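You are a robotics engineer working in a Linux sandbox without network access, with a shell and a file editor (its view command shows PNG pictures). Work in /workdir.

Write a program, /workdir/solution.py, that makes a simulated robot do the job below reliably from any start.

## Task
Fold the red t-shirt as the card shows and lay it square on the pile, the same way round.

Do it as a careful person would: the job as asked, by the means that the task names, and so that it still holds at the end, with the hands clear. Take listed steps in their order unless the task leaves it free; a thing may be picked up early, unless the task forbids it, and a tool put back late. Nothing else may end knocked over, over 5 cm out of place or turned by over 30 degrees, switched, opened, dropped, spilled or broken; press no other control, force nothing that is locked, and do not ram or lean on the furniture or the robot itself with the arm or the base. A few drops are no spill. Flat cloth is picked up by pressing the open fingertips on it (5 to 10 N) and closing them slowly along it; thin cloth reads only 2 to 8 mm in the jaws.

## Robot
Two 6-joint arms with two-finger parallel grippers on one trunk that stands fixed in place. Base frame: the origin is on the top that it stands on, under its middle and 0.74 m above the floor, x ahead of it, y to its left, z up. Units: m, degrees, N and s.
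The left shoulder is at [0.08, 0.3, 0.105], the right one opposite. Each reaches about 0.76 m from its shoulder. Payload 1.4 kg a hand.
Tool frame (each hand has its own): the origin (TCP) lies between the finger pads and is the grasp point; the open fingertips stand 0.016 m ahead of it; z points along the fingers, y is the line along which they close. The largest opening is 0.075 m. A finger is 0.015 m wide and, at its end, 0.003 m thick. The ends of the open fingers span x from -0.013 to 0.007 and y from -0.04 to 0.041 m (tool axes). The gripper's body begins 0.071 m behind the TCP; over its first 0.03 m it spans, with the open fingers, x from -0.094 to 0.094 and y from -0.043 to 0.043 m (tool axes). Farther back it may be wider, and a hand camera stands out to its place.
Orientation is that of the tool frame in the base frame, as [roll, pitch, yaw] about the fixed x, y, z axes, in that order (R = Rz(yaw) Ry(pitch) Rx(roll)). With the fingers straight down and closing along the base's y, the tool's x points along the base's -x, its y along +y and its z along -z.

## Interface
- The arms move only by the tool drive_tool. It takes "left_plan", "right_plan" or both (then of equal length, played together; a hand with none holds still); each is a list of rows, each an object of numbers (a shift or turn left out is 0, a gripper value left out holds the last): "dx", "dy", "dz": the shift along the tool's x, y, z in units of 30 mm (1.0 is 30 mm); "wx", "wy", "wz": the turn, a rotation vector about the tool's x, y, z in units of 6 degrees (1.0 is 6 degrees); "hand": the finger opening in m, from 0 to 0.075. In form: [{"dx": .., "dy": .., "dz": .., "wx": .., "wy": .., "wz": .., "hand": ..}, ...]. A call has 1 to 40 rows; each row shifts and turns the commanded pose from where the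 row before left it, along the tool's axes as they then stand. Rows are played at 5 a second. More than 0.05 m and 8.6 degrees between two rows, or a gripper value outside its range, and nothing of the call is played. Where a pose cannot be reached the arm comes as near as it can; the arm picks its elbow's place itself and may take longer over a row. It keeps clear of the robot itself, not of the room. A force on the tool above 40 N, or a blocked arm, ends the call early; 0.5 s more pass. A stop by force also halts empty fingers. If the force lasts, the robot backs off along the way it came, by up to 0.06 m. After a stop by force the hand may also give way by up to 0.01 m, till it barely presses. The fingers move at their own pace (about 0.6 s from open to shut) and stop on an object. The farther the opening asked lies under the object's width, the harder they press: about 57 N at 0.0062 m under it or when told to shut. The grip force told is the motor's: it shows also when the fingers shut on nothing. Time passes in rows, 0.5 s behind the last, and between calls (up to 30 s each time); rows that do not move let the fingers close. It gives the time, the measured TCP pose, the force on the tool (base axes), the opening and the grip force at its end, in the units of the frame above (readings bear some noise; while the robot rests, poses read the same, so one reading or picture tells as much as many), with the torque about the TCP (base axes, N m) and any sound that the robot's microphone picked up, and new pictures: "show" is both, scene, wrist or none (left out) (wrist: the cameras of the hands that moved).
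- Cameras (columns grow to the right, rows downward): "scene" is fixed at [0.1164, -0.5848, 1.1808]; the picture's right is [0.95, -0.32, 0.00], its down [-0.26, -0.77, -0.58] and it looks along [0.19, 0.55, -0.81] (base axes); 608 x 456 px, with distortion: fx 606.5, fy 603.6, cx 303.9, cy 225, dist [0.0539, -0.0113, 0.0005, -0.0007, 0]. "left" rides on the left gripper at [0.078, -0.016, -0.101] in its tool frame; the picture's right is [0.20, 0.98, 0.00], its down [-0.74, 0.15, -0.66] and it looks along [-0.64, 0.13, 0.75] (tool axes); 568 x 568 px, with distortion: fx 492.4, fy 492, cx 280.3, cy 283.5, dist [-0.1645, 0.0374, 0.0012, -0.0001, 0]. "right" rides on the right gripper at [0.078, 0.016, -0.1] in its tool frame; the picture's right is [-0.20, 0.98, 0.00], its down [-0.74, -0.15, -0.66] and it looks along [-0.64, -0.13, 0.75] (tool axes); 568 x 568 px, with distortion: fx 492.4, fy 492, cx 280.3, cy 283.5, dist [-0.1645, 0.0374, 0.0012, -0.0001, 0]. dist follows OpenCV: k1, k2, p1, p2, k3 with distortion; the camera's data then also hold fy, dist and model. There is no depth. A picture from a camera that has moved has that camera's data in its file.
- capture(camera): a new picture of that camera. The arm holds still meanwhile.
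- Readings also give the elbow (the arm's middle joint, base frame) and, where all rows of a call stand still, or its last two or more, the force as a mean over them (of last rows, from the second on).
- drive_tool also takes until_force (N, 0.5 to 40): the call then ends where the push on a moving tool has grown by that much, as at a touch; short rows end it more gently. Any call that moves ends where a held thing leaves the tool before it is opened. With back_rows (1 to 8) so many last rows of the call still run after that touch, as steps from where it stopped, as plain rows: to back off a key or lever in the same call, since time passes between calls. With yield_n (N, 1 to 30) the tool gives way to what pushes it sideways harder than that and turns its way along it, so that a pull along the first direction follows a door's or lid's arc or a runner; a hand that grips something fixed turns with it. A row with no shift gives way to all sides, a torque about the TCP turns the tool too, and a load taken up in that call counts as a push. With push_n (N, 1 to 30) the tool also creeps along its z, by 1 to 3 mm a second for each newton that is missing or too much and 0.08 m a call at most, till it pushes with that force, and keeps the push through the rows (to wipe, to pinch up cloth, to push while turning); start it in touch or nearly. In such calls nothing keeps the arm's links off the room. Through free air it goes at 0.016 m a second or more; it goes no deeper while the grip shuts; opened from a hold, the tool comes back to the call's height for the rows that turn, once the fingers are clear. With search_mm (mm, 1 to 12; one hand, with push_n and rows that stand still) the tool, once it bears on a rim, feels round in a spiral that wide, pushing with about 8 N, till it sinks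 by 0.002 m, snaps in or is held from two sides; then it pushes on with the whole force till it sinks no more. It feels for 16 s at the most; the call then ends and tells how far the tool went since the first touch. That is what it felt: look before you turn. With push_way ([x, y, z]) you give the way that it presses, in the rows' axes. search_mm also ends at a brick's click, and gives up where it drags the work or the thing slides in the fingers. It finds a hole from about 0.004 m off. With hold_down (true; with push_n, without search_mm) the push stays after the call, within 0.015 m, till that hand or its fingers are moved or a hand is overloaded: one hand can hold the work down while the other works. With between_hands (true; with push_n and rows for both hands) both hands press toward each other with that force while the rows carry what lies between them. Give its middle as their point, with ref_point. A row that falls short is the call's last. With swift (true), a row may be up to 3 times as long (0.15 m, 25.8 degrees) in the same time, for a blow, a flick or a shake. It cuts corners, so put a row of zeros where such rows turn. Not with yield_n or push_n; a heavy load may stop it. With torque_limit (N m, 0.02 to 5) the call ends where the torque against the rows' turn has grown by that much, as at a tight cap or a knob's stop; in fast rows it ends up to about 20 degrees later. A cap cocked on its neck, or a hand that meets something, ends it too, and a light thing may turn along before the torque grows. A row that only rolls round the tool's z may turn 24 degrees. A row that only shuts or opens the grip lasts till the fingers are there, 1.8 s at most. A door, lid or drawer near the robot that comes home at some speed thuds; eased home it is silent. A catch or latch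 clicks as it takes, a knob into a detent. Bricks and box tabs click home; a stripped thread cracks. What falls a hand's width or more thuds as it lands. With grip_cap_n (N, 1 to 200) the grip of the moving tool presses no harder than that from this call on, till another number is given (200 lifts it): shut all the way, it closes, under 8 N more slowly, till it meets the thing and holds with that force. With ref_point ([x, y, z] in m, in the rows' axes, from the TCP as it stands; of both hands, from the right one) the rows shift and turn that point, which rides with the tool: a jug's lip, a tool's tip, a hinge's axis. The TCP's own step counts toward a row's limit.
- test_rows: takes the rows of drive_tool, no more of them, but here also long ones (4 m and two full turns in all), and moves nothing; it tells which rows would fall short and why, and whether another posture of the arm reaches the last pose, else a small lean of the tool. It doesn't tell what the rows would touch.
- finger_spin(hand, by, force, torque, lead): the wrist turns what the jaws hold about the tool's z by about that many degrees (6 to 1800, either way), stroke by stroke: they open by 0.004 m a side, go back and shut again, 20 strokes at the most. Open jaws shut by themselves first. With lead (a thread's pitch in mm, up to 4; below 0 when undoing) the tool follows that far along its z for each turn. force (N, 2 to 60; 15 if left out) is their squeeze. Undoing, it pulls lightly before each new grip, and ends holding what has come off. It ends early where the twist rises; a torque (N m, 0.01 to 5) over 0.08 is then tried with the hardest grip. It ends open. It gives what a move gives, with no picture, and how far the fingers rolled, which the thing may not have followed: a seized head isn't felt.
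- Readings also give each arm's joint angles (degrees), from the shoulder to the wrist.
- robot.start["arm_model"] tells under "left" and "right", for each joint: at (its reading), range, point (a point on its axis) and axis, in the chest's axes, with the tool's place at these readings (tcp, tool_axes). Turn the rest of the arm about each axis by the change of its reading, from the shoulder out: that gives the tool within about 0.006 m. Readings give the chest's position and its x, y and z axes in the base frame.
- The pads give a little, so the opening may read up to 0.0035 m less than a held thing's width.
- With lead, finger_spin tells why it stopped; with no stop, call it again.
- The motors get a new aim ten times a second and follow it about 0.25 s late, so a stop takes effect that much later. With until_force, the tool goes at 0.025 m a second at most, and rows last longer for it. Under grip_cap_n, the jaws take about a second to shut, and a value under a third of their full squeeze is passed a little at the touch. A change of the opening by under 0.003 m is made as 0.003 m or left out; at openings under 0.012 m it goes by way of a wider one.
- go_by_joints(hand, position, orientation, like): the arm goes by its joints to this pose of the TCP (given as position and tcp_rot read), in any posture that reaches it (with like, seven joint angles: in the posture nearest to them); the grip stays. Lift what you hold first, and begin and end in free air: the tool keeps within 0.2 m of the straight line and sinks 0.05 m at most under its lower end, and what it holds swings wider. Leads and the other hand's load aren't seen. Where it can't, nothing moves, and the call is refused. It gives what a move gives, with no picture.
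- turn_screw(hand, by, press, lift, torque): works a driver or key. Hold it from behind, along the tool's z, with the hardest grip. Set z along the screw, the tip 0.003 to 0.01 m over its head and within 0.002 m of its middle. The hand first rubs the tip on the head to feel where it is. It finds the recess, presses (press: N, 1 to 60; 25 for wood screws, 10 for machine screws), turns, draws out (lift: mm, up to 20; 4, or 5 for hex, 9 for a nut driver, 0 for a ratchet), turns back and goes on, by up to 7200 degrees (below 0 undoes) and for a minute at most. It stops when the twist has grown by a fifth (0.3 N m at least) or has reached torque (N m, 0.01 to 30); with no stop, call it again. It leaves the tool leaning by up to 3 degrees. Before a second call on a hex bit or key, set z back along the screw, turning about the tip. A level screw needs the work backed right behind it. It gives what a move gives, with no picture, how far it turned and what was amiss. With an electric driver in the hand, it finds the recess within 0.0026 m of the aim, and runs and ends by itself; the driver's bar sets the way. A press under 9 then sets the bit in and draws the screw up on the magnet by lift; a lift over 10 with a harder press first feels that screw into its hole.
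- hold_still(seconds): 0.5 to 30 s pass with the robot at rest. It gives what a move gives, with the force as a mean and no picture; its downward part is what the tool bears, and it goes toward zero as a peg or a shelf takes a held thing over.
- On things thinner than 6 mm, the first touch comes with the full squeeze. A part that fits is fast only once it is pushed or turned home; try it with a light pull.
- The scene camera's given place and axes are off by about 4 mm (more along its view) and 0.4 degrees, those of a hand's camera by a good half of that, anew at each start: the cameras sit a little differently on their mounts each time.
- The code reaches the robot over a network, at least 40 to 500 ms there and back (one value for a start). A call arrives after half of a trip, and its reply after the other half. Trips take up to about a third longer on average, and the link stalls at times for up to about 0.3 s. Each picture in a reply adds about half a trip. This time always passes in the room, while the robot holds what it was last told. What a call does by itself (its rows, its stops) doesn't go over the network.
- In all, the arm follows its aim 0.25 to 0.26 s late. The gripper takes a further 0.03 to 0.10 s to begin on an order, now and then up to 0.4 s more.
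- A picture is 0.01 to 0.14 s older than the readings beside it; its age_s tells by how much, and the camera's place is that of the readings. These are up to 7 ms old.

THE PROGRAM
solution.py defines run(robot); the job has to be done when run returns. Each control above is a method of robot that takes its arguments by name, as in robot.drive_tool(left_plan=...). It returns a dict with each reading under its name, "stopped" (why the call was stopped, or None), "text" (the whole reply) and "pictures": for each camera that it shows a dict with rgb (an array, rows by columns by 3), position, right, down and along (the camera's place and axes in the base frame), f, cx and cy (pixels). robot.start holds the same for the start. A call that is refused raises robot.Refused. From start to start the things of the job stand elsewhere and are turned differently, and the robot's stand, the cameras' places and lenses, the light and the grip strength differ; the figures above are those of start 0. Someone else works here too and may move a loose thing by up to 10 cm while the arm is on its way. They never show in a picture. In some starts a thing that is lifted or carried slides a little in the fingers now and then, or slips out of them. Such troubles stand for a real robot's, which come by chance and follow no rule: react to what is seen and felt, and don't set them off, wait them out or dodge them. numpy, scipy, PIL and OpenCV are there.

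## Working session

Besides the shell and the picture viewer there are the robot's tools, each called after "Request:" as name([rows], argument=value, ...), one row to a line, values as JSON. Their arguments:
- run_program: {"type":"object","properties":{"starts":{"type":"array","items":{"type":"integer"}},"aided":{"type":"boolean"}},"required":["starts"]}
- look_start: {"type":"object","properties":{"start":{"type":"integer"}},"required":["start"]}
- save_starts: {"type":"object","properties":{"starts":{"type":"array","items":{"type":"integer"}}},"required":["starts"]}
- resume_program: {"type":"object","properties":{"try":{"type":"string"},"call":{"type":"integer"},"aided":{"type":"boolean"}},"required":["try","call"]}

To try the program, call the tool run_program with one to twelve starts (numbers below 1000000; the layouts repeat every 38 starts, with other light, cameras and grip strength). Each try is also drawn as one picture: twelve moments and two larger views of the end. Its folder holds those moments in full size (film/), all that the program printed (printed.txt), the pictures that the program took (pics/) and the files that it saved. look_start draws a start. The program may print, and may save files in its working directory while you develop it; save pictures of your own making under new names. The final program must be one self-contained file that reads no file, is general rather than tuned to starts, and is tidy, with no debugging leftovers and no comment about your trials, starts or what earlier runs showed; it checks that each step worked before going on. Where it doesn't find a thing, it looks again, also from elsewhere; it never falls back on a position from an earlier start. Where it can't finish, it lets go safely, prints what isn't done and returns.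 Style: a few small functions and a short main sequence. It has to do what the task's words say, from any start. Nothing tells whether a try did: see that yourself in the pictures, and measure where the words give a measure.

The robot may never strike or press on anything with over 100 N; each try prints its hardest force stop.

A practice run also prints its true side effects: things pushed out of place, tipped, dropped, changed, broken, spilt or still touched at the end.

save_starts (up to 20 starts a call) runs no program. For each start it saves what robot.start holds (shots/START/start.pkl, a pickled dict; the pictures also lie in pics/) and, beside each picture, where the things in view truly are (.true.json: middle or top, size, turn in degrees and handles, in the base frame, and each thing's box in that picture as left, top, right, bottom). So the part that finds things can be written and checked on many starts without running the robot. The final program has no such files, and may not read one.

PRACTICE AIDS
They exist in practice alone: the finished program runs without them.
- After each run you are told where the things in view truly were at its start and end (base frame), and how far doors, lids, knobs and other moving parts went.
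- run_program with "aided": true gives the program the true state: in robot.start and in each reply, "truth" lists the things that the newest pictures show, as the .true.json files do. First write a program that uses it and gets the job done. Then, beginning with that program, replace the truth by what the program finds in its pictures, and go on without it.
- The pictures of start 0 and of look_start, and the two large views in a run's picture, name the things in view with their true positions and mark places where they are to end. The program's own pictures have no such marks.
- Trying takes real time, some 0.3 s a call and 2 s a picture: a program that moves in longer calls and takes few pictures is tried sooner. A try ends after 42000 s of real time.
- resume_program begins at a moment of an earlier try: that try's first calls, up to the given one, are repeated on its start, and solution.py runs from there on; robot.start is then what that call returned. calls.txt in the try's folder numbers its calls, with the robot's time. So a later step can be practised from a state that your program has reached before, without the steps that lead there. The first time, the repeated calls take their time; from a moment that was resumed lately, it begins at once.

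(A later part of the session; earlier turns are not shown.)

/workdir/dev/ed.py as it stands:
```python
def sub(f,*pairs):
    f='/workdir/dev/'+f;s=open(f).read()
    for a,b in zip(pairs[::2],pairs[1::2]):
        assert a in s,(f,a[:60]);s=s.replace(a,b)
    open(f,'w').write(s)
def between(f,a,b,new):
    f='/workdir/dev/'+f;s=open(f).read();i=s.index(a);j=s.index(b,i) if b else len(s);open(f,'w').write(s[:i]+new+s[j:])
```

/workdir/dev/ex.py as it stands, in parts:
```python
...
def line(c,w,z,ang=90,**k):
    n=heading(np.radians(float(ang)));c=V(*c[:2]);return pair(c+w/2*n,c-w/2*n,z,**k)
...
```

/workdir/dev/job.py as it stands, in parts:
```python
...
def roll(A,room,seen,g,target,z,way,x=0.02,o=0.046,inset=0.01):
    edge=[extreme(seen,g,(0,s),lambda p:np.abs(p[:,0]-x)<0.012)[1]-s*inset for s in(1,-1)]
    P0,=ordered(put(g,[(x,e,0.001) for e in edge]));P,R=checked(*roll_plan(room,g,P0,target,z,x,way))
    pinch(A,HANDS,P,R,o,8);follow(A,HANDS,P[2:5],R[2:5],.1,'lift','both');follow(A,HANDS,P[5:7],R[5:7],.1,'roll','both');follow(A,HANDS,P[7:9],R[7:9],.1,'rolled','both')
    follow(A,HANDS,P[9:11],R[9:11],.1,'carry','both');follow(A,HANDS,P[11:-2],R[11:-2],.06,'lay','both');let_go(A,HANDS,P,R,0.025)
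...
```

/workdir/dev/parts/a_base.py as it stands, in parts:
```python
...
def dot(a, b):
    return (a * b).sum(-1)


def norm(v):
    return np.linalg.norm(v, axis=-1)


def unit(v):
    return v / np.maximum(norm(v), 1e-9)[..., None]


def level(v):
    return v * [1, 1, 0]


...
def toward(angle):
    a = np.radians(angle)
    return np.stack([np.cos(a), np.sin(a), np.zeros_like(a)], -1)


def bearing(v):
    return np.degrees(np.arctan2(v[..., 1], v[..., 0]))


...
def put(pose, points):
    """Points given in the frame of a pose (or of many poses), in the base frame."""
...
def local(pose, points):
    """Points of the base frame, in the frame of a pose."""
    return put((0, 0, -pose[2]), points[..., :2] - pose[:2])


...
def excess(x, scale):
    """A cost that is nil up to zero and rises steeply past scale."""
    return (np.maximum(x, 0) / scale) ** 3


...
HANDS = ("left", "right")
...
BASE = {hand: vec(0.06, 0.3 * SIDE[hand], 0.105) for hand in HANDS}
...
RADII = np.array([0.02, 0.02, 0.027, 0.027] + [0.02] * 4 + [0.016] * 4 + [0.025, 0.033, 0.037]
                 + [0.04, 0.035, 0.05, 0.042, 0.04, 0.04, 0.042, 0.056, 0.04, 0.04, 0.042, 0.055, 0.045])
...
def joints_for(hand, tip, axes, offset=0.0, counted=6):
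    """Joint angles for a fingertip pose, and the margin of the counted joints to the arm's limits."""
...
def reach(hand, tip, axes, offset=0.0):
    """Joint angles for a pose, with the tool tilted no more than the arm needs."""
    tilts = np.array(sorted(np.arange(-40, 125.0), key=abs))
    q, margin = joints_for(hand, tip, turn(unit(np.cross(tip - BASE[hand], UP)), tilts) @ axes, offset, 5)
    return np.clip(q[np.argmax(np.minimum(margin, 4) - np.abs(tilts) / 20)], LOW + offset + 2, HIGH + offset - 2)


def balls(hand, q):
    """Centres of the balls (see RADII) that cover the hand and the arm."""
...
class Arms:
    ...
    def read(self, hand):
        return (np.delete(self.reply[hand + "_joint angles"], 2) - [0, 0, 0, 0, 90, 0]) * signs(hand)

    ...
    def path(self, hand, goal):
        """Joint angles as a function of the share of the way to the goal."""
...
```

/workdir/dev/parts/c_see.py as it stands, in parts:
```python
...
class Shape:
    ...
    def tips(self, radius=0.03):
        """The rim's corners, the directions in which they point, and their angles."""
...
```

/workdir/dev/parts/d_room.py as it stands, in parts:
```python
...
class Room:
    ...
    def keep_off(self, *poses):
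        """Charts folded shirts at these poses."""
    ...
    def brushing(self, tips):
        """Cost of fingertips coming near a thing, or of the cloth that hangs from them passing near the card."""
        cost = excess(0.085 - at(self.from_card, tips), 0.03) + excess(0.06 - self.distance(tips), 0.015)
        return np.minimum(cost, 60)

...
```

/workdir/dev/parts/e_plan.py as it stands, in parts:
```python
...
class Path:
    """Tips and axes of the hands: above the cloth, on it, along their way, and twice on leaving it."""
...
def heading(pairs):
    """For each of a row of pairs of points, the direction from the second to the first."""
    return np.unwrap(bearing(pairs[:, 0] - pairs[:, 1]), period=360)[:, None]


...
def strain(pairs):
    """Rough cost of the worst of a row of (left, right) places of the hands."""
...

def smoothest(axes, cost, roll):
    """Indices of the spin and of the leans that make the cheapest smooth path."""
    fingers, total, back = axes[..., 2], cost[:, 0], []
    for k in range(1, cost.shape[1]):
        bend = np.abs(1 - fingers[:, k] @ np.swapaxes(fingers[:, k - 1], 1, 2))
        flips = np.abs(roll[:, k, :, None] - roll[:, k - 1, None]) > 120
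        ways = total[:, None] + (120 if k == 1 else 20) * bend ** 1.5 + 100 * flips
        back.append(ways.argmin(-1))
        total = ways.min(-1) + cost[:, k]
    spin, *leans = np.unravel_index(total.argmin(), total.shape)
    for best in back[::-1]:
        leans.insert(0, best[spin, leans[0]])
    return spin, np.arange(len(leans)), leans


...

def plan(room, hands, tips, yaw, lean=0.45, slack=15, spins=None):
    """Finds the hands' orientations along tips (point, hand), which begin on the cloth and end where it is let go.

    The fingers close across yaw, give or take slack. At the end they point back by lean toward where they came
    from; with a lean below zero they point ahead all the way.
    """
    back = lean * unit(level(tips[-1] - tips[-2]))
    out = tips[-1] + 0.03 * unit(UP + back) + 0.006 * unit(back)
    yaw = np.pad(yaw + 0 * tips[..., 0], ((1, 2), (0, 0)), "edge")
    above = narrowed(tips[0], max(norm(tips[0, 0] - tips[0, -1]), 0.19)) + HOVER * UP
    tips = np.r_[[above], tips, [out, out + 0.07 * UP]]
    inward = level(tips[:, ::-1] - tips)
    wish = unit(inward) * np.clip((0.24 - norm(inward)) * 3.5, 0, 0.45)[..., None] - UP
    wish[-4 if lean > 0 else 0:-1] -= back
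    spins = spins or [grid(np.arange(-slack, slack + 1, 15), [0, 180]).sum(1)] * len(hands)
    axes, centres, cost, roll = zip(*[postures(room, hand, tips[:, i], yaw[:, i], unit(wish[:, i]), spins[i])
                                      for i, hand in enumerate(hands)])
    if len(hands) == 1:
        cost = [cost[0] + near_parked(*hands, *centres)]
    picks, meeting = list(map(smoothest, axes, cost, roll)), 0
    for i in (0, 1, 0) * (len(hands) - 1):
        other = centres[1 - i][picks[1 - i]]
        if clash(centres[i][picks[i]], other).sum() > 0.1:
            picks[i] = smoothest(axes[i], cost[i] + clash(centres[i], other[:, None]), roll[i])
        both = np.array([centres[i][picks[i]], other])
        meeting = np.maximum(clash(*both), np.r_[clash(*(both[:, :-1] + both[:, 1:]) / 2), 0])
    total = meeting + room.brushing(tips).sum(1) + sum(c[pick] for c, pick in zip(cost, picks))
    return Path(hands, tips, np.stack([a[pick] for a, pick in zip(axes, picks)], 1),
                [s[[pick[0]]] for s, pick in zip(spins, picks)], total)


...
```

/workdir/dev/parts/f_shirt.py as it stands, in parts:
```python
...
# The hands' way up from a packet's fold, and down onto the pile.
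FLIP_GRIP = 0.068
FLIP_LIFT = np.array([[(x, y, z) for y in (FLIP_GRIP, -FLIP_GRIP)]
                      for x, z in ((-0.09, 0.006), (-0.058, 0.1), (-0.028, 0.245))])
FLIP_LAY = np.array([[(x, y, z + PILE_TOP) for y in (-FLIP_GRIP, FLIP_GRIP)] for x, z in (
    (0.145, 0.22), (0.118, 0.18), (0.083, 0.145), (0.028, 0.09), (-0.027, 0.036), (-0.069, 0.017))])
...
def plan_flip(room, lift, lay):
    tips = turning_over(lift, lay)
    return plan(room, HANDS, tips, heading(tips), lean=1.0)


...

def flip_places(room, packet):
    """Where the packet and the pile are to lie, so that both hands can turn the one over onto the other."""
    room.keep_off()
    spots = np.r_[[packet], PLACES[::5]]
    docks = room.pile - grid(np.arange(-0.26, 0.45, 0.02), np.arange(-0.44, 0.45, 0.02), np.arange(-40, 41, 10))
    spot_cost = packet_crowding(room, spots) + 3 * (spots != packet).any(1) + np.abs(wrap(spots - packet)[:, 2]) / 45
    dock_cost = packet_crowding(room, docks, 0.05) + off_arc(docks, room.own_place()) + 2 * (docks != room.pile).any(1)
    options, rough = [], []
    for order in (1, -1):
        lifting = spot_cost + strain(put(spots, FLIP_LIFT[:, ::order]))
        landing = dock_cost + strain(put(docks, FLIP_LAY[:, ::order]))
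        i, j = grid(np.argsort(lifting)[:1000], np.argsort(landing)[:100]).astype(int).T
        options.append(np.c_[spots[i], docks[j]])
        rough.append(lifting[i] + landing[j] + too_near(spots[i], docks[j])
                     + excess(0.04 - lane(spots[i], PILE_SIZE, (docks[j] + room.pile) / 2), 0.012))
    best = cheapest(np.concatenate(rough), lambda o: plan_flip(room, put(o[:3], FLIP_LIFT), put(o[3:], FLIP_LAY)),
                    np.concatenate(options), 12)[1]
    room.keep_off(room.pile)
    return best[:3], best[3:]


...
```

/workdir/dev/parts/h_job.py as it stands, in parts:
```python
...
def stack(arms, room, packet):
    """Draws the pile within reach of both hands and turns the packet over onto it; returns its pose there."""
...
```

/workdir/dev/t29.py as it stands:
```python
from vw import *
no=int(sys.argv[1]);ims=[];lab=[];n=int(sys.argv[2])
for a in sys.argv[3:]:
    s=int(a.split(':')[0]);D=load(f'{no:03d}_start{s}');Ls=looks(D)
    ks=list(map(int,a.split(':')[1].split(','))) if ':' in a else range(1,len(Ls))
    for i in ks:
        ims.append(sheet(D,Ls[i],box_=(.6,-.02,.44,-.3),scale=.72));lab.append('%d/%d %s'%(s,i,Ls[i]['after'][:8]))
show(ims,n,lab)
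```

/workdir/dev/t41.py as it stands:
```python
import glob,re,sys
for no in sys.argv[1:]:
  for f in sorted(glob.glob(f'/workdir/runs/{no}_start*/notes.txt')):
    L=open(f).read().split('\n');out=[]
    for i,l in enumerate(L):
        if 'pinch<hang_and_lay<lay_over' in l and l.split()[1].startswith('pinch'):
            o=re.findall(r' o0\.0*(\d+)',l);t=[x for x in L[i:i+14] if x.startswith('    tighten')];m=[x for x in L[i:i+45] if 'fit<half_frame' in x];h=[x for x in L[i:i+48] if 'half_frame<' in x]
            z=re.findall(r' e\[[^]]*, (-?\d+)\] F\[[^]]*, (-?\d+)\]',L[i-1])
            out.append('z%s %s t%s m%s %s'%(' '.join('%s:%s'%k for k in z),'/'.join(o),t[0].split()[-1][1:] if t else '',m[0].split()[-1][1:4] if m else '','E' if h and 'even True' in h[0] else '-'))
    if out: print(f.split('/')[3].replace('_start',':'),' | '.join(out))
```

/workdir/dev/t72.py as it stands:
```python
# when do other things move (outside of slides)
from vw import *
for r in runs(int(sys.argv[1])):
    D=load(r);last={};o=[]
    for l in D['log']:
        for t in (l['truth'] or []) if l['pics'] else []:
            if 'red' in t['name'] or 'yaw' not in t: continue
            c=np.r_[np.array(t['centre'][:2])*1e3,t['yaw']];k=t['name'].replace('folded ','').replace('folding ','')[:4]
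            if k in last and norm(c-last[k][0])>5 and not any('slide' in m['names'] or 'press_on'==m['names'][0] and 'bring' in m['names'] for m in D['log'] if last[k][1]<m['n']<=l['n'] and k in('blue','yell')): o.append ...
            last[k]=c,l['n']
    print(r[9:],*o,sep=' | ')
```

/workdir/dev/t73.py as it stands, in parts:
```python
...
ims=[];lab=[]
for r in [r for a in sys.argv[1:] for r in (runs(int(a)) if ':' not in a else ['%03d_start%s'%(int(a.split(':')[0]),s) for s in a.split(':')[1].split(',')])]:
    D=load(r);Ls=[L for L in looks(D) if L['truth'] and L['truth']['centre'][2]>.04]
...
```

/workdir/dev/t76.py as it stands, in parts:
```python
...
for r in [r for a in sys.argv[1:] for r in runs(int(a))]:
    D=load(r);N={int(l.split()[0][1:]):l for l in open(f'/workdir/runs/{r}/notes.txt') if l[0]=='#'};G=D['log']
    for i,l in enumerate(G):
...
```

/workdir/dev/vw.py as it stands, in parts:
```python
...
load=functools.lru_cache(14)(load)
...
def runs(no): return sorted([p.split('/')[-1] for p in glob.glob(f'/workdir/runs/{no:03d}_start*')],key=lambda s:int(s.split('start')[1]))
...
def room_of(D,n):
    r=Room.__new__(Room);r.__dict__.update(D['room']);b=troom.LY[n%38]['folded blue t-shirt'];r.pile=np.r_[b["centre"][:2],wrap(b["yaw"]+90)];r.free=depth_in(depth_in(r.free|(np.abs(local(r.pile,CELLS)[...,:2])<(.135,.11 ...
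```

```bash
cd /workdir/dev; cat > /tmp/e.py <<'E'
from ed import *
sub('parts/e_plan.py','''def smoothest(axes, cost, roll):
    """Indices of the spin and of the leans that make the cheapest smooth path."""
    fingers, total, back = axes[..., 2], cost[:, 0], []
''','''def smoothest(axes, cost, roll, line):
    """Indices of the spin and of the leans that make the cheapest smooth path, which turns little against line."""
    fingers, held, total, back = axes[..., 2], line[:, None, None] @ axes, cost[:, 0], []
''','''        ways = total[:, None] + (120 if k == 1 else 20) * bend ** 1.5 + 100 * flips
''','''        wringing = norm(held[:, k] - np.swapaxes(held[:, k - 1], 1, 2)) if line.any() else 0
        ways = total[:, None] + (120 if k == 1 else 20) * bend ** 1.5 + 100 * flips + wringing
''','''lean=0.45, slack=15, spins=None):''','''lean=0.45, slack=15, spins=None, steady=0):''',
'''from; with a lean below zero they point ahead all the way.
''','''from; with a lean below zero they point ahead all the way. steady is the cost of their wringing the cloth, that
    is, of turning by a radian against the line between the hands.
''','''    picks, meeting = list(map(smoothest, axes, cost, roll)), 0
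''','''    line = steady * unit(inward[:, 0])
    picks, meeting = [smoothest(*own, line) for own in zip(axes, cost, roll)], 0
''','''other[:, None]), roll[i])''','''other[:, None]), roll[i], line)''',
'''    total = meeting + room.brushing(tips).sum(1) + sum(c[pick] for c, pick in zip(cost, picks))
    return Path(hands, tips, np.stack([a[pick] for a, pick in zip(axes, picks)], 1),
                [s[[pick[0]]] for s, pick in zip(spins, picks)], total)
''','''    axes = np.stack([a[pick] for a, pick in zip(axes, picks)], 1)
    total = meeting + room.brushing(tips).sum(1) + sum(c[pick] for c, pick in zip(cost, picks))
    total[1:] += norm(np.diff(line[:, None, None] @ axes, axis=0)).sum((1, 2))
    return Path(hands, tips, axes, [s[[pick[0]]] for s, pick in zip(spins, picks)], total)
''')
sub('parts/f_shirt.py','heading(tips), lean=1.0)','heading(tips), lean=1.0, steady=STEADY)','FLIP_GRIP = 0.068','STEADY = 40\nFLIP_GRIP = 0.068')
E
PYTHONPATH=. python3 /tmp/e.py; tail -3 vw.py | cut -c1-600; cat > t77.py <<'E'
# flip planning on logged packets
from vw import *
import re,os,ld
ld.STEADY=float(os.environ.get('S',40));I=lambda v:np.round(np.ravel(v)).astype(int).tolist()
for r in [r for a in sys.argv[1:] for r in (runs(int(a)) if ':' not in a else ['%03d_start%s'%(int(a.split(':')[0]),s) for s in a.split(':')[1].split(',')])]:
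    L=open(f'/workdir/runs/{r}/notes.txt').read().split('\n');k=[i for i,l in enumerate(L) if 'flip_places<' in l]
    if not k: continue
    g=lambda l,j=0:np.array(eval(re.findall(r'\[[^]]*\]',l)[j]));k=k[0];n=int(r.split('start')[1]);D=load(r);room=room_of(D,n);room.home=room.pile.copy()
    room.pile=g([l for l in L[:k] if 'pile_frame<' in l][-1]);packet=g(next(l for l in L[k:] if ' packet_frame<' in l));t=time.process_time()
    spot,dock=flip_places(room,packet);room.keep_off(dock);p=plan_flip(room,put(spot,FLIP_LIFT),put(dock,FLIP_LAY));u=unit(level(p.tips[:,0]-p.tips[:,1]))
    al=np.degrees(np.arcsin(dot(p.axes[...,2],u[:,None])))[1:-2];tw=np.degrees(np.arcsin(dot(p.axes[...,1],u[:,None])))[1:-2];be=np.degrees(np.arcsin(dot(p.axes[-3,:,:,2],toward(dock[2]))))
    print(n,'slide',I(norm(level(spot-packet))*1e3),'dock',I(dock*[1e3,1e3,1]),'far',I([norm(level(x-room.home))*1e3 for x in (g(L[k],1),dock)]),'cost',I([p.cost.sum(),p.cost.max()]),'a0',I(al[0]),'da',I((al-al[0]).min(0)),I((al-al[0]).max(0)),'tw',I(np.abs(tw-tw[0]).max(0)),'end',I(be),'%.0fs'%(time.process_time()-t))
E
export OMP_NUM_THREADS=1; (S=40 python3 t77.py 47 > /tmp/a.txt & S=90 python3 t77.py 47 > /tmp/b.txt; wait); cat /tmp/a.txt /tmp/b.txt | tr -d ,
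```

```text
    s=sorted([norm(C[1]-C[0]),norm(C[2]-C[1])]);cv2.putText(im,'%dx%d h%d'%(s[1]*1e3,s[0]*1e3,t['top_z']*1e3),(4,im.shape[0]-6),0,.55,(0,0,0),2);return im
def room_of(D,n):
    r=Room.__new__(Room);r.__dict__.update(D['room']);b=troom.LY[n%38]['folded blue t-shirt'];r.pile=np.r_[b["centre"][:2],wrap(b["yaw"]+90)];r.free=depth_in(depth_in(r.free|(np.abs(local(r.pile,CELLS)[...,:2])<(.135,.115)).all(-1))>-.02)>.02;r.keep_off(r.pile);return r
266 slide [252] dock [402 183 153] far [147 164] cost [110 43] a0 [-22 26] da [0 0] [18 23] tw [4 6] end [-19 -2] 6s
268 slide [254] dock [386 222 148] far [279 279] cost [115 42] a0 [-19 26] da [0 0] [23 17] tw [1 22] end [-7 27] 5s
269 slide [297] dock [385 245 151] far [266 266] cost [113 42] a0 [-14 27] da [0 0] [19 18] tw [2 13] end [-7 27] 6s
270 slide [132] dock [469 217 150] far [177 177] cost [106 45] a0 [-15 33] da [0 0] [7 21] tw [4 6] end [-39 9] 5s
271 slide [250] dock [375 260 146] far [137 152] cost [136 43] a0 [-8 33] da [0 0] [19 9] tw [11 16] end [-14 31] 6s
272 slide [218] dock [418 165 128] far [75 75] cost [134 45] a0 [-23 29] da [0 0] [35 13] tw [20 15] end [-13 28] 6s
273 slide [97] dock [476 190 143] far [231 202] cost [104 44] a0 [-12 31] da [0 0] [13 19] tw [2 8] end [-27 13] 6s
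274 slide [197] dock [456 182 144] far [144 144] cost [106 43] a0 [-13 31] da [-1 0] [10 20] tw [3 8] end [-19 12] 6s
275 slide [285] dock [438 232 142] far [304 276] cost [113 43] a0 [-11 33] da [0 0] [14 20] tw [1 18] end [-27 18] 6s
276 slide [269] dock [402 169 150] far [107 107] cost [104 43] a0 [-15 32] da [-2 0] [11 17] tw [5 9] end [-19 0] 5s
277 slide [86] dock [296 -109 -4] far [444 448] cost [96 41] a0 [-23 20] da [0 -2] [4 8] tw [12 11] end [40 3] 6s
266 slide [172] dock [442 243 143] far [147 92] cost [156 47] a0 [-4 40] da [0 0] [7 18] tw [1 13] end [-27 7] 6s
268 slide [254] dock [386 222 148] far [279 279] cost [169 46] a0 [-12 28] da [0 0] [16 29] tw [2 16] end [-7 4] 6s
269 slide [297] dock [385 245 151] far [266 266] cost [151 45] a0 [0 40] da [0 0] [6 17] tw [2 10] end [-7 3] 6s
270 slide [132] dock [469 217 150] far [177 177] cost [145 48] a0 [-4 40] da [0 0] [6 17] tw [1 7] end [-34 -3] 6s
271 slide [250] dock [375 260 146] far [137 152] cost [214 46] a0 [-6 33] da [0 0] [18 7] tw [11 14] end [-14 31] 6s
272 slide [252] dock [398 165 128] far [75 90] cost [189 46] a0 [-12 25] da [0 -4] [18 2] tw [2 13] end [-27 40] 6s
273 slide [97] dock [476 190 143] far [231 202] cost [145 48] a0 [-2 38] da [-4 0] [3 19] tw [2 6] end [-27 2] 6s
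274 slide [197] dock [456 182 144] far [144 144] cost [148 49] a0 [-2 38] da [-3 0] [5 18] tw [2 11] end [-34 -9] 6s
275 slide [253] dock [438 232 142] far [304 276] cost [149 46] a0 [0 39] da [0 0] [2 13] tw [1 12] end [-27 18] 6s
276 slide [269] dock [402 169 150] far [107 107] cost [153 45] a0 [-15 33] da [0 0] [11 17] tw [4 9] end [-19 0] 6s
277 slide [86] dock [296 -109 -4] far [444 448] cost [132 44] a0 [-12 26] da [0 0] [4 7] tw [6 7] end [47 -4] 7s
```

```bash
cd /workdir/dev; cat > /tmp/e.py <<'E'
from ed import *
sub('parts/f_shirt.py','''def flip_places(room, packet):''','''def flip_strain(pairs):
    """Rough cost of the hands' way with a packet: high up and far out they have to lean, which wrings it."""
    far = norm(level(pairs - [BASE[hand] for hand in HANDS])) + pairs[..., 2] / 2
    return strain(pairs) + excess(far - FAR, 0.035).max((-1, -2))


def flip_places(room, packet):''','spot_cost + strain(put','spot_cost + flip_strain(put','dock_cost + strain(put','dock_cost + flip_strain(put','STEADY = 40','STEADY = 40\nFAR = 0.57','np.arange(-40, 41, 10))\n    spot_cost','np.arange(-60, 61, 10))\n    spot_cost')
E
PYTHONPATH=. python3 /tmp/e.py; sed -i "s/^ld.STEADY=/ld.FAR=float(os.environ.get('F',.57));ld.STEADY=/" t77.py; export OMP_NUM_THREADS=1; (S=60 F=.57 python3 t77.py 47 > /tmp/a.txt & S=60 F=.53 python3 t77.py 47 > /tmp/b.txt; wait); cat /tmp/a.txt /tmp/b.txt | tr -d ,
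```

```text
266 slide [276] dock [402 163 163] far [147 181] cost [105 43] a0 [-14 32] da [0 0] [8 10] tw [2 7] end [-17 -8] 7s
268 slide [254] dock [366 162 158] far [279 334] cost [124 43] a0 [-15 33] da [0 0] [12 9] tw [4 5] end [-17 -3] 6s
269 slide [280] dock [405 165 171] far [266 317] cost [100 43] a0 [-15 33] da [-2 0] [3 9] tw [5 4] end [-16 -13] 6s
270 slide [194] dock [429 137 150] far [177 267] cost [123 44] a0 [-11 31] da [0 0] [8 11] tw [2 4] end [-26 -2] 7s
271 slide [250] dock [375 200 166] far [137 204] cost [122 43] a0 [-14 33] da [0 0] [10 9] tw [3 6] end [-17 -7] 7s
272 slide [246] dock [378 105 138] far [75 146] cost [155 43] a0 [-26 19] da [0 -1] [23 22] tw [3 8] end [-19 8] 7s
273 slide [156] dock [436 130 153] far [231 273] cost [104 44] a0 [-11 31] da [0 0] [7 11] tw [3 5] end [-26 -4] 6s
274 slide [258] dock [436 142 154] far [144 187] cost [106 43] a0 [-11 31] da [0 0] [5 11] tw [4 6] end [-18 -5] 7s
275 slide [271] dock [418 172 162] far [304 334] cost [104 44] a0 [-15 33] da [-5 0] [2 9] tw [4 6] end [-26 -7] 6s
276 slide [265] dock [402 149 160] far [107 123] cost [107 43] a0 [-14 32] da [0 0] [9 10] tw [2 6] end [-17 -6] 7s
277 slide [28] dock [256 -109 6] far [444 440] cost [109 44] a0 [-32 10] da [-14 -10] [0 0] tw [3 2] end [10 0] 7s
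266 slide [300] dock [402 123 173] far [147 217] cost [113 43] a0 [-28 19] da [0 0] [13 16] tw [4 4] end [-22 -12] 6s
268 slide [267] dock [386 142 168] far [279 336] cost [98 42] a0 [-15 28] da [-1 0] [3 6] tw [4 6] end [-15 -8] 7s
269 slide [280] dock [405 145 171] far [266 335] cost [100 43] a0 [-13 33] da [-3 -1] [0 1] tw [5 5] end [-15 -10] 7s
270 slide [207] dock [429 117 150] far [177 285] cost [103 44] a0 [-11 33] da [0 0] [7 8] tw [3 2] end [-26 -3] 7s
271 slide [297] dock [355 160 166] far [137 249] cost [153 43] a0 [-27 18] da [0 0] [16 24] tw [3 7] end [-16 -8] 7s
272 slide [246] dock [378 105 138] far [75 146] cost [155 43] a0 [-26 19] da [0 -1] [23 22] tw [3 8] end [-19 8] 7s
273 slide [231] dock [416 110 153] far [231 301] cost [119 44] a0 [-23 25] da [0 0] [9 17] tw [5 8] end [-26 -4] 6s
274 slide [311] dock [416 102 154] far [144 230] cost [121 45] a0 [-28 19] da [-1 0] [5 22] tw [9 7] end [-40 -6] 7s
275 slide [347] dock [398 132 162] far [304 378] cost [121 43] a0 [-24 37] da [-1 -3] [3 3] tw [6 9] end [-24 -5] 7s
276 slide [287] dock [402 109 160] far [107 158] cost [112 43] a0 [-23 21] da [0 0] [5 13] tw [5 6] end [-24 -5] 7s
277 slide [24] dock [256 -129 16] far [444 420] cost [104 43] a0 [-33 9] da [-9 -7] [0 0] tw [4 3] end [0 8] 7s
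```

```bash
cd /workdir/dev; R=../runs/047_start; grep -n -E "^#(27[6-9]|28[0-2]) |path pinch|strip_place|out_of_the|===" ${R}267/notes.txt | cut -c1-190 | head -40; grep -B12 -A2 -E "^#117 " ${R}271/notes.txt | cut -c1-180
```

```text
1:=== ATTEMPT at min 0
48:    out_of_the_way<prepare [0.53, 0.377, 116.221]
80:    strip_place<prepare 45.925 [0.325, 0.27, 67.5]
81:    strip_place<prepare 89.431 [0.1, -0.015, -150.0]
93:    path pinch [0, 1, 0, 1, 1, 1, 1, 0, 2, 4, 5, 7, 6] spins [30, 135] cpu 49 rss 735
131:    path pinch [0, 1, 0, 1, 1, 1, 0, 1, 0, 1, 2, 2, 1] spins [180, 0] cpu 57 rss 735
157:    path pinch [0, 1, 0, 0, 0, 0, 0, 0, 0, 1, 10, 22, 1] spins [-15, 15] cpu 58 rss 735
184:=== FAILED the first side is not folded in straight
187:=== ATTEMPT at min 25
260:    out_of_the_way<prepare [0.55, 0.357, 115.937]
290:    strip_place<prepare 53.631 [0.325, 0.285, 67.5]
291:    strip_place<prepare 103.943 [0.1, 0.0, -150.0]
303:    path pinch [0, 4, 0, 1, 1, 0, 0, 0, 1, 2, 5, 6, 6] spins [-15, 165] cpu 97 rss 773
331:    path pinch [30, 23, 1, 1, 1, 1, 0, 0, 2, 3, 6, 8, 6] spins [-45, 180] cpu 101 rss 773
339:#276 tighten<hang_and_lay<lay_by_corners t=638 real=9 rows=1 l[563, 178, 411] e[-1, -6, -9] F[-5, -2, -5] o0.0024 r[371, -277, 414] e[0, 6, -6] F[2, 4, 4] o0.0031
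340:#277 tighten<hang_and_lay<lay_by_corners t=639 real=12 rows=1 l[565, 184, 411] e[-4, -12, -9] F[-7, -3, -6] o0.0024 r[368, -285, 414] e[1, 10, -6] F[1, 4, 1] o0.0031
342:#278 carry<hang_and_lay<lay_by_corners t=640 real=11 rows=1 l[563, 179, 408] e[-2, -6, -12] F[-1, -2, -1] o0.0024 r[375, -278, 409] e[4, 6, -11] F[0, 0, 2] o0.0031
343:#279 carry<hang_and_lay<lay_by_corners t=641 real=16 rows=4 l[562, 177, 338] e[-3, -8, -7] F[-1, 0, -2] o0.0024 r[372, -278, 342] e[1, 5, -3] F[2, 3, 4] o0.0031
344:#280 carry<hang_and_lay<lay_by_corners t=647 real=55 rows=24S l[237, 313, 30] e[14, -13, 3] F[-2, -1, 0] o0.0024 r[55, -139, 37] e[26, 3, 10] F[1, 4, 1] o0.0029 right hand out of reach, 
345:#281 carry<hang_and_lay<lay_by_corners t=648 real=18 rows=2S l[228, 317, 25] e[5, -9, -2] F[-4, -1, 0] o0.0024 r[55, -139, 37] e[26, 3, 10] F[2, 4, 0] o0.0029 right hand out of reach, ap
346:=== FAILED row 1 steps farther than a row can; nothing moved
347:#282 put_down<succeeds<run t=650 real=20 rows=4 l[228, 320, 93] e[1, 3, 3] F[0, 0, -2] o0.0403 r[55, -148, 93] e[0, -10, 2] F[1, -2, -2] o0.0401
351:=== ATTEMPT at min 40
424:    out_of_the_way<prepare [0.53, 0.377, 115.937]
456:    strip_place<prepare 47.487 [0.325, 0.27, 67.5]
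457:    strip_place<prepare 91.03 [0.1, -0.015, -150.0]
471:    path pinch [42, 65, 7, 1, 1, 1, 1, 0, 2, 4, 3, 3, 7] spins [210, 135] cpu 143 rss 782
499:    path pinch [1, 3, 0, 1, 1, 0, 0, 0, 1, 2, 4, 3, 1] spins [-15, 165] cpu 147 rss 782
518:=== FAILED row 1 steps farther than a row can; nothing moved
    path pinch [0, 2, 0, 1, 1, 1, 1, 4, 1, 1, 4, 4, 0] spins [180, 0] cpu 57 rss 742
#108 press_on<pinch<hang_and_lay t=257 real=5 rows=9S l[429, 232, 87] e[1, -1, -3] F[-3, 1, -2] o0.0397 r[355, -17, 87] e[1, -1, -3] F[-3, -4, -2] o0.0398
    strayed<press_on 0.0010000000474974513
#109 press_on<pinch<hang_and_lay t=260 real=13 rows=8 l[428, 231, 2] e[0, -1, 2] F[0, 1, 11] o0.0397 r[356, -17, 5] e[1, -1, 5] F[2, 0, 14] o0.0398
#110 pinch<hang_and_lay<lay_by_hem t=261 real=16 rows=3 l[429, 237, 18] e[0, 4, -2] F[0, 0, -2] o0.0026 r[351, -16, 19] e[-3, 1, -1] F[3, 1, -2] o0.0022
#111 carry<hang_and_lay<lay_by_hem t=265 real=43 rows=14 l[355, 325, 471] e[4, -3, -7] F[-1, 2, -5] o0.0022 r[512, 122, 473] e[3, 0, -5] F[2, 1, 2] o0.0021
#112 tighten<hang_and_lay<lay_by_hem t=266 real=8 rows=1 l[346, 332, 474] e[-2, -1, -4] F[1, -2, 3] o0.0022 r[512, 121, 474] e[-1, 3, -4] F[1, 3, 2] o0.0021
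#113 tighten<hang_and_lay<lay_by_hem t=267 real=7 rows=1 l[342, 336, 474] e[-1, -3, -4] F[0, -2, 2] o0.0022 r[514, 117, 471] e[-3, 6, -7] F[-4, -2, -4] o0.0021
#114 tighten<hang_and_lay<lay_by_hem t=268 real=7 rows=1 l[341, 338, 473] e[3, -6, -5] F[3, -2, 3] o0.0022 r[515, 114, 472] e[-7, 9, -6] F[-1, 2, 1] o0.0021
    tighten<hang_and_lay 0.284
#115 carry<hang_and_lay<lay_by_hem t=269 real=10 rows=2S l[343, 334, 473] e[-1, -2, -5] F[1, -3, 4] o0.0022 r[518, 121, 462] e[2, 8, -16] F[0, 0, -1] o0.0021
#116 carry<hang_and_lay<lay_by_hem t=271 real=14 rows=4 l[347, 336, 401] e[3, -1, -2] F[0, -2, 0] o0.0022 r[511, 117, 398] e[-4, 4, -4] F[-7, -3, -6] o0.0021
#117 carry<hang_and_lay<lay_by_hem t=276 real=49 rows=28 l[206, 226, 52] e[134, 98, 45] F[2, 0, 0] o0.0022 r[370, 3, 53] e[126, 99, 46] F[2, 3, 0] o0.0021 left hand out of reach, a
#118 carry<hang_and_lay<lay_by_hem t=277 real=14 rows=8 l[205, 226, 52] e[134, 98, 44] F[1, 0, 0] o0.0022 r[354, -8, 49] e[110, 88, 42] F[-1, 0, -1] o0.0021 left hand out of reach,
#119 carry<hang_and_lay<lay_by_hem t=278 real=11 rows=7S l[205, 226, 52] e[134, 98, 44] F[0, 0, 1] o0.0022 r[338, -19, 47] e[94, 77, 40] F[3, 3, 0] o0.0021 left hand out of reach, 
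```

```bash
cd /workdir/dev; python3 t29.py 47 7 267 271:0,1,2,3 2>&1 | tail -2
```

```text
(no output)
```

View /workdir/tmp/t.png

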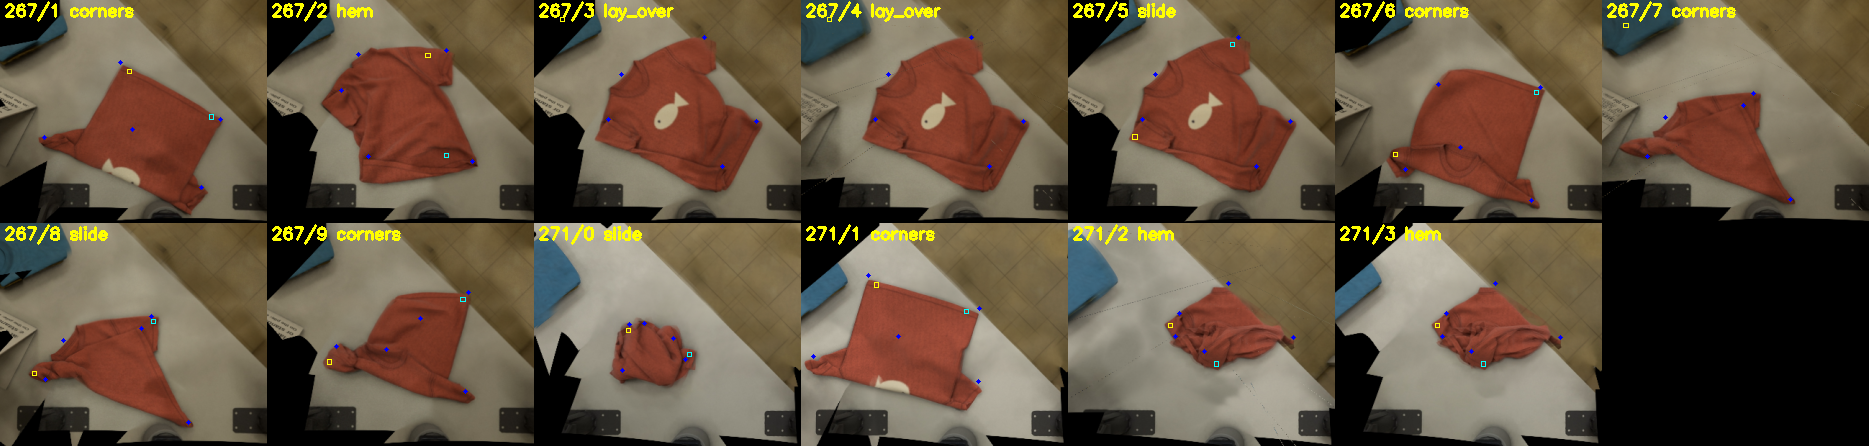

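```bash
cd /workdir/dev; cat > t78.py <<'E'
from vw import *
import re
I=lambda v:np.round(np.ravel(v)).astype(int).tolist()
def parts_(b):
    x, y, z = b[..., 0], np.abs(b[..., 1]), b[..., 2]
    trunk = np.minimum(np.hypot(x, y) - 0.016, np.sqrt(x * x + y * y + (z - 0.02) ** 2) - 0.066) - RADII
    feet = (np.sqrt((x - 0.06) ** 2 + (y - np.clip(y, 0.23, 0.37)) ** 2 + z * z) - 0.056 - RADII)[:15]
    arm = norm(b[..., :15, None, :] - b[..., None, -5:, :]) - RADII[:15, None] - RADII[-5:]
    return 'trunk %d(b%d) feet %d(b%d %s) arm %d%s'%(trunk.min()*1e3,trunk.argmin(),feet.min()*1e3,feet.argmin(),I(b[feet.argmin()]*1e3),arm.min()*1e3,I(np.unravel_index(arm.argmin(),arm.shape)))
for f in sorted(glob.glob('/workdir/runs/0[234]*_start*/notes.txt')):
    last=-9
    for l in open(f):
        m=re.search(r"(left|right) hand out of reach.*robot's body; short by ([\d.]+) m and ([\d.]+)",l)
        if not m: continue
        n=int(l.split()[0][1:])
        if n-last>1:
            try: D=load(f.split('/')[3]);e=next(x for x in D['log'] if x['n']==n)
            except Exception: continue
            h=m[1];q=joints_for(h,*e['tips'][h])[0];print(f.split('/')[3],n,l.split()[1][:22],h,I(e['tips'][h][0]*1e3),I(q),parts_(balls(h,q)),m[2])
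        last=n
E
python3 t78.py | tr -d ,
```

```text
023_start104 79 carry<hang_and_lay<lay right [99 -67 11] [80 -7 134 44 10 -45] trunk 29(b5) feet 62(b11 [138 -166 90]) arm 66[11 3] 0.006
032_start87 160 press_on<pinch<hang_an left [108 164 17] [-74 -28 146 55 -6 44] trunk 90(b4) feet -9(b0 [87 178 32]) arm -3[10 3] 0.016
036_start171 235 press_on<pinch<hang_an right [38 -88 7] [99 -21 146 35 -8 20] trunk 2(b1) feet 7(b10 [38 -203 71]) arm 7[12 3] 0.009
040_start232 435 press_on<pinch<hang_an right [37 -86 6] [99 -20 146 35 -7 19] trunk 1(b1) feet 7(b10 [39 -201 71]) arm 7[12 3] 0.005
040_start233 114 carry<hang_and_lay<lay left [208 233 53] [-39 -21 135 62 6 29] trunk 188(b26) feet 63(b0 [183 223 65]) arm 7[10 3] 0.015
040_start233 371 press_on<pinch<fold_ov left [74 -44 27] [-84 21 98 66 -19 102] trunk 0(b0) feet 90(b1 [77 -70 42]) arm 195[14 0] 0.004
047_start267 280 carry<hang_and_lay<lay right [55 -139 37] [97 1 124 69 -11 28] trunk -34(b15) feet 30(b0 [74 -142 59]) arm 26[10 3] 0.008
047_start267 421 carry<hang_and_lay<lay right [66 -154 37] [97 1 126 71 -13 28] trunk -29(b15) feet 22(b0 [85 -157 60]) arm 18[10 3] 0.006
047_start270 175 press_on<pinch<fold_ov left [88 -58 11] [-81 25 96 64 -20 104] trunk 15(b0) feet 76(b1 [92 -83 26]) arm 199[14 0] 0.004
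047_start271 117 carry<hang_and_lay<lay left [206 226 52] [-42 -19 134 62 8 26] trunk 187(b26) feet 61(b0 [181 216 64]) arm 6[10 3] 0.007
```

```bash
cd /workdir/dev; python3 t41.py 047 | sed 's/z[^ ]* [^ ]* //g' | cut -c1-150; grep -h -A1 "tighten<hang_and_lay<lay_by_corners" ../runs/04[07]*/notes.txt | grep "^    tighten" | awk '{printf "%s ", $2}' | tr ' ' '\n' | sort -n | tr '\n' ' '; echo; python3 t47.py 47 273 | cut -c1-170; python3 t72.py 47 | cut -c1-200
```

```text
047:266 37/30 t.357 m.38 E | 30/38 t.362 m.24 E
047:267 36/29 t.325 m.79 -
047:268 35/28 t.357 m.36 E | 35/32 t.364 m.34 E
047:269 46/35 t.356 m.25 E | 29/35 t.369 m.22 E
047:270 32/32 t.347 m.32 E | 28/36 t.363 m.25 E
047:271 34/34 t.367 m.25 E | 29/34 t.36 m.15 E
047:272 29/40 t.357 m.43 E | 43/22 t.364 m.40 E
047:273 32/32 t.346 m.34 E | 28/32 t.363 m.34 E
047:274 30/36 t.357 m.35 E | 36/36 t.375 m.45 E
047:275 32/27 t.353 m.41 E | 31/27 t.372 m.22 E
047:276 38/28 t.321 m.47 E | 29/29 t.349 m.47 E | 39/32 t.323 m.42 - | 31/38 t.337 m.37 - | 31/49 t.341 m.24 E | 29/32 t.355 m.34 E
047:277 37/30 t.342 m.41 - | 30/27 t.336 m.44 E | 30/37 t.343 m.39 E
0.263 0.29 0.292 0.299 0.307 0.315 0.316 0.317 0.318 0.372 0.373 0.375 0.386 0.41 0.411 0.417 0.417 0.418 0.424 0.441 0.443 0.444 0.444 0.446 0.447 0.449 0.45 0.451 0.451 0.452 0.452 0.452 0.452 0.452 0.452 0.452 0.454 0.455 0.455 0.456 0.457 0.458 0.46 0.462 0.463 0.465 0.473 0.475 0.475 0.477 0.477 0.481 0.482 0.487 0.489 0.489 0.492 0.495 0.501 0.503 0.503 0.504 0.506 0.508 0.508 0.509 0.512 0.515 0.523 0.53 
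== 273
 #201 l tow  face -90 [-39, 8] [-265, -14] blue [-227, -14, 12] yel [-236, -11, 11] at [460, 171, 143] y-b [-7, 12, -3]
 #274 l push face -90 [-125, 0] [12, -15] blue [108, -24, -7] yel [98, -20, -4] at [547, 241, 136] y-b [-17, 6, 0]
 #288 l push face -90 [-123, -7] [17, -26] blue [111, -4, 6] yel [107, -4, 5] at [627, 318, 142] y-b [-20, 3, -1]
266
267
268 | blue #256-257 turn_over [ 8 -5 1] | yell #256-257 turn_over [ 8 -4 1]
269
270 | blue #60-62 hang_and_ [6 1 0] | blue #259-260 turn_over [ 7 -3 1] | yell #259-260 turn_over [ 7 -3 1]
271
272
273
274
275 | blue #270-271 turn_over [ 7 -3 -1] | yell #270-271 turn_over [ 8 -3 -1]
276 | blue #265-266 turn_over [ 8 -5 2] | yell #265-266 turn_over [ 9 -5 1] | blue #679-680 turn_over [ 8 -8 2] | yell #679-680 turn_over [ 7 -9 2]
277 | wash #85-87 hang_and_ [19 20 1]
```

```bash
cd /workdir/dev; cat > t79.py <<'E'
# pushes: lean, height, relative slips (in blue's frame)
from vw import *
I=lambda v:np.round(np.ravel(v)).astype(int).tolist()
for r in [r for a in sys.argv[1:] for r in runs(int(a))]:
    D=load(r);G=D['log']
    def st(n,d):
        for l in [l for l in G if (l['n']-n)*d>=0][::d][:14]:
            T={t['name'].split()[-2]:t for t in (l['truth'] or []) if l['pics'] and 'shirt' in t['name']}
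            if len(T)==3:
                g=np.r_[T['blue']['centre'][:2],T['blue']['yaw']+90];return np.r_[local(g,np.array([T['yellow']['centre'],T['red']['centre']]))[:,:2].ravel(),T['red']['top_z']-.042]*1e3
    for p in D['paths']:
        C=[l for l in G if p['n']<l['n']<=p['n']+12]
        if len(p['hands'])>1 or abs(p['tips'][1,0,2]-.01)>1e-4 or not C: continue
        S=[l for l in C if l['names'][0]=='slide'];u=unit(p['tips'][-3,0]-p['tips'][1,0]);a,b=st(p['n']+1,-1),st(S[-1]['n']+1,1)
        if a is None or b is None: continue
        h=p['hands'][0];print(r[1:].replace('start',''),h[0],'dir',I(bearing(u)),'lean',I([np.degrees(np.arcsin(l['tips'][h][1][:,2]@u)) for l in S[:-1:2]]),'x',I(S[0]['tips'][h][1][:,0]@u),'z',I([l['tips'][h][0][2]*1e3 for l in S[:-1:2]]),'yel',I(a[:2]),I((b-a)[:2]),'red',I(a[2:4]),I((b-a)[2:4]),'top',I([a[4],b[4]]))
E
python3 t79.py 40 47 | tr -d ,; grep -E "^#(25[5-8]) " ../runs/047_start268/notes.txt | cut -c1-180
```

```text
40_231 l dir [50] lean [26 26 25] x [-1] z [8 14 14] yel [14 -6] [4 18] red [-2 0] [0 -4] top [41 41]
40_231 l dir [35] lean [26 25 23] x [-1] z [7 11 14] yel [18 12] [2 2] red [-3 -4] [0 -1] top [41 41]
40_231 l dir [44] lean [26 25] x [-1] z [7 9] yel [20 14] [-2 -7] red [-2 -5] [0 0] top [41 42]
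40_235 l dir [62] lean [26 26 24] x [-1] z [7 12 15] yel [12 1] [-2 0] red [-11 1] [1 -2] top [36 40]
40_235 l dir [39] lean [26 26 25] x [-1] z [11 15 16] yel [11 2] [1 0] red [-11 -2] [-1 0] top [40 42]
40_239 r dir [64] lean [18 23 22] x [1] z [8 10 13] yel [6 -4] [4 -4] red [-252 634] [237 -110] top [7 7]
40_239 r dir [170] lean [8 9 11] x [1] z [7 11 10] yel [10 -13] [-1 6] red [-2 0] [0 1] top [34 34]
40_239 l dir [-88] lean [24 25 25] x [-1] z [6 10 10] yel [10 -7] [0 12] red [-2 1] [0 -2] top [34 40]
40_239 l dir [-86] lean [25 26 32] x [-1] z [8 10 9] yel [10 5] [1 -1] red [-2 -1] [0 1] top [40 41]
40_239 r dir [-87] lean [25 26 27] x [1] z [4 14 15] yel [11 4] [0 -1] red [-2 0] [0 -1] top [41 41]
40_239 r dir [-89] lean [26 27 27] x [1] z [12 14 15] yel [11 3] [-1 5] red [-2 -1] [0 0] top [41 41]
40_240 l dir [64] lean [26 26 26] x [1] z [9 9 10] yel [13 -3] [-1 0] red [-9 0] [0 0] top [34 34]
40_244 l dir [65] lean [26 26 26] x [-1] z [11 10 9] yel [28 -1] [3 12] red [23 -2] [1 -2] top [34 38]
40_244 l dir [52] lean [26 26 26] x [-1] z [8 10 10] yel [31 11] [1 3] red [24 -4] [0 0] top [38 41]
40_248 l dir [59] lean [26 26 26] x [-1] z [10 10 9] yel [13 -3] [1 14] red [-4 7] [1 -3] top [35 41]
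40_248 l dir [55] lean [26 26 25] x [-1] z [10 11 10] yel [14 10] [-2 -4] red [-3 4] [-2 0] top [41 41]
40_248 l dir [63] lean [26 26 25] x [-1] z [14 16 17] yel [11 6] [-2 -1] red [-4 5] [1 -1] top [41 43]
40_250 l dir [71] lean [26 25 23] x [-1] z [8 10 10] yel [12 -5] [3 15] red [-2 1] [0 -1] top [35 38]
40_250 l dir [47] lean [26 26 26] x [-1] z [9 9 9] yel [15 9] [-1 -4] red [-1 0] [0 0] top [38 39]
40_254 l dir [-102] lean [26 26 26] x [-1] z [10 10 9] yel [10 -13] [2 11] red [-12 0] [1 -3] top [37 38]
40_254 r dir [-99] lean [23 26 26] x [1] z [9 12 13] yel [12 -2] [0 3] red [-11 -3] [0 1] top [38 38]
40_254 r dir [-101] lean [26 27 28] x [1] z [12 14 14] yel [12 1] [-1 4] red [-11 -2] [0 -2] top [38 38]
40_254 r dir [-108] lean [26 25 23] x [-1] z [13 14 14] yel [11 5] [0 5] red [-11 -4] [0 1] top [38 41]
40_259 r dir [55] lean [25 25 26] x [-1] z [7 10 10] yel [19 -4] [1 5] red [-12 -3] [0 -1] top [34 38]
47_268 l dir [59] lean [26 26 24] x [-1] z [9 9 10] yel [14 -4] [-1 4] red [-16 -2] [-1 -1] top [35 39]
47_268 l dir [34] lean [26 25 24] x [-1] z [8 11 13] yel [13 0] [1 0] red [-17 -3] [0 0] top [39 40]
47_268 l dir [40] lean [26 26 25] x [-1] z [8 9 13] yel [14 0] [-1 2] red [-17 -3] [0 0] top [40 40]
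47_269 l dir [65] lean [26 26 25] x [-1] z [12 11 10] yel [12 -6] [3 11] red [-15 -2] [0 -1] top [34 39]
47_269 l dir [46] lean [26 26 25] x [-1] z [8 11 12] yel [15 5] [0 -1] red [-14 -3] [-1 0] top [39 40]
47_269 l dir [46] lean [26 26 25] x [-1] z [9 11 15] yel [15 5] [-1 -4] red [-15 -3] [0 1] top [40 40]
47_270 l dir [68] lean [27 26 27] x [1] z [10 11 13] yel [12 -8] [2 7] red [-15 3] [0 -1] top [40 40]
47_270 l dir [62] lean [26 26 27] x [1] z [7 14 14] yel [14 -1] [-2 0] red [-14 2] [0 -2] top [40 39]
47_273 l dir [47] lean [26 26 26] x [-1] z [6 12 15] yel [14 -5] [3 12] red [-26 -6] [-1 -2] top [38 41]
47_273 l dir [38] lean [25 25 26] x [-1] z [10 12 15] yel [16 7] [1 2] red [-26 -7] [0 0] top [41 43]
47_274 l dir [52] lean [26 26 26] x [-1] z [4 14 17] yel [13 -3] [1 12] red [-22 4] [0 -2] top [42 45]
47_275 l dir [46] lean [26 26 26] x [-1] z [7 14 16] yel [13 -8] [0 13] red [-15 1] [-1 -1] top [39 43]
47_275 l dir [36] lean [25 24 22] x [-1] z [8 10 15] yel [13 6] [3 6] red [-17 0] [0 -1] top [43 44]
47_275 l dir [58] lean [26 25 25] x [-1] z [8 14 15] yel [15 12] [2 -1] red [-17 -1] [1 1] top [44 44]
47_277 r dir [62] lean [16 20 22] x [1] z [7 13 16] yel [6 -4] [5 -7] red [-259 726] [176 -66] top [7 7]
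#255 carry<turn_over<stack t=581 real=123 rows=29 l[308, 356, 258] e[0, -5, -4] F[-2, -4, 0] o0.0073 r[242, 251, 252] e[9, 3, -10] F[3, 6, 2] o0.0073
#256 carry<turn_over<stack t=583 real=34 rows=6 l[358, 323, 182] e[-2, -4, -5] F[-2, -1, -1] o0.0073 r[290, 215, 181] e[5, 1, -6] F[-3, -5, -3] o0.0073
#257 carry<turn_over<stack t=586 real=69 rows=11 l[483, 242, 61] e[-4, -1, 2] F[-6, 0, 0] o0.0070 r[414, 135, 58] e[2, 5, -1] F[0, 0, 2] o0.0073
#258 let_go<turn_over<stack t=593 real=95 rows=6 l[510, 227, 149] e[0, -1, -1] F[3, -1, 0] o0.0322 r[436, 114, 149] e[2, -1, -1] F[-3, -2, 0] o0.0325
```

```bash
cd /workdir/dev; cat t73.py | cut -c1-300; grep -h "relief<" ../runs/047*/notes.txt | cut -c22-70 | tr '\n' ' '; grep -c "path pat_smooth" ../runs/047*/notes.txt | sed 's/.*start//;s/.notes.txt//' | tr '\n' ' '
```

```text
# relief of the stack: first look and the look after pats
from vw import *
ims=[];lab=[]
for r in [r for a in sys.argv[1:] for r in (runs(int(a)) if ':' not in a else ['%03d_start%s'%(int(a.split(':')[0]),s) for s in a.split(':')[1].split(',')])]:
    D=load(r);Ls=[L for L in looks(D) if L['truth'] and L['truth']['centre'][2]>.04]
    for L in Ls[:2]:
        t=L['truth'];V=[unpack(D,v) for v in L['views']];sh=Shape(V,is_red,.056,.1);g=np.r_[sh.centre[:2],bearing(np.array(t['neck'])-sh.centre)]
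        cells=put(g,np.stack(np.meshgrid(np.arange(.13,-.13,-.001),np.arange(.11,-.11,-.001),indexing='ij'),-1));H,Q=relief(V,cells,PILE_TOP+np.arange(0,.06,.002));H-=PILE_TOP;ok=(Q>.15)&(sh.inside(cells)>.004)
        im=cv2.applyColorMap(np.clip(H/.048*255,0,255).astype(np.uint8),cv2.COLORMAP_JET)[...,::-1]*ok[...,None];ims.append(np.ascontiguousarray(im));lab.append('%s t%d m%d'%(r[9:],t['top_z']*1e3-42,np.median(H[ok])*1e3))
show(ims,8,lab)
 [0.006, 0.018, 0.03, 0.036]  [0.004, 0.026, 0.034, 0.038]  [0.0, 0.016, 0.026, 0.052]  [0.004, 0.022, 0.032, 0.034]  [0.006, 0.018, 0.028, 0.038]  [0.006, 0.022, 0.034, 0.044]  [0.008, 0.022, 0.03, 0.036]  [0.016, 0.026, 0.036, 0.04]  [0.002, 0.026, 0.034, 0.038]  [0.004, 0.02, 0.03, 0.038]  [0.002, 0.018, 0.026, 0.038]  [0.014, 0.032, 0.044, 0.05]  [0.01, 0.02, 0.034, 0.058]  [0.004, 0.024, 0.036, 0.042]  [0.008, 0.02, 0.03, 0.04]  [0.006, 0.02, 0.032, 0.036]  [0.004, 0.02, 0.03, 0.032]  [0.01, 0.03, 0.044, 0.058] 266:3 267:0 268:6 269:6 270:6 271:4 272:4 273:5 274:8 275:7 276:5 277:4 
```

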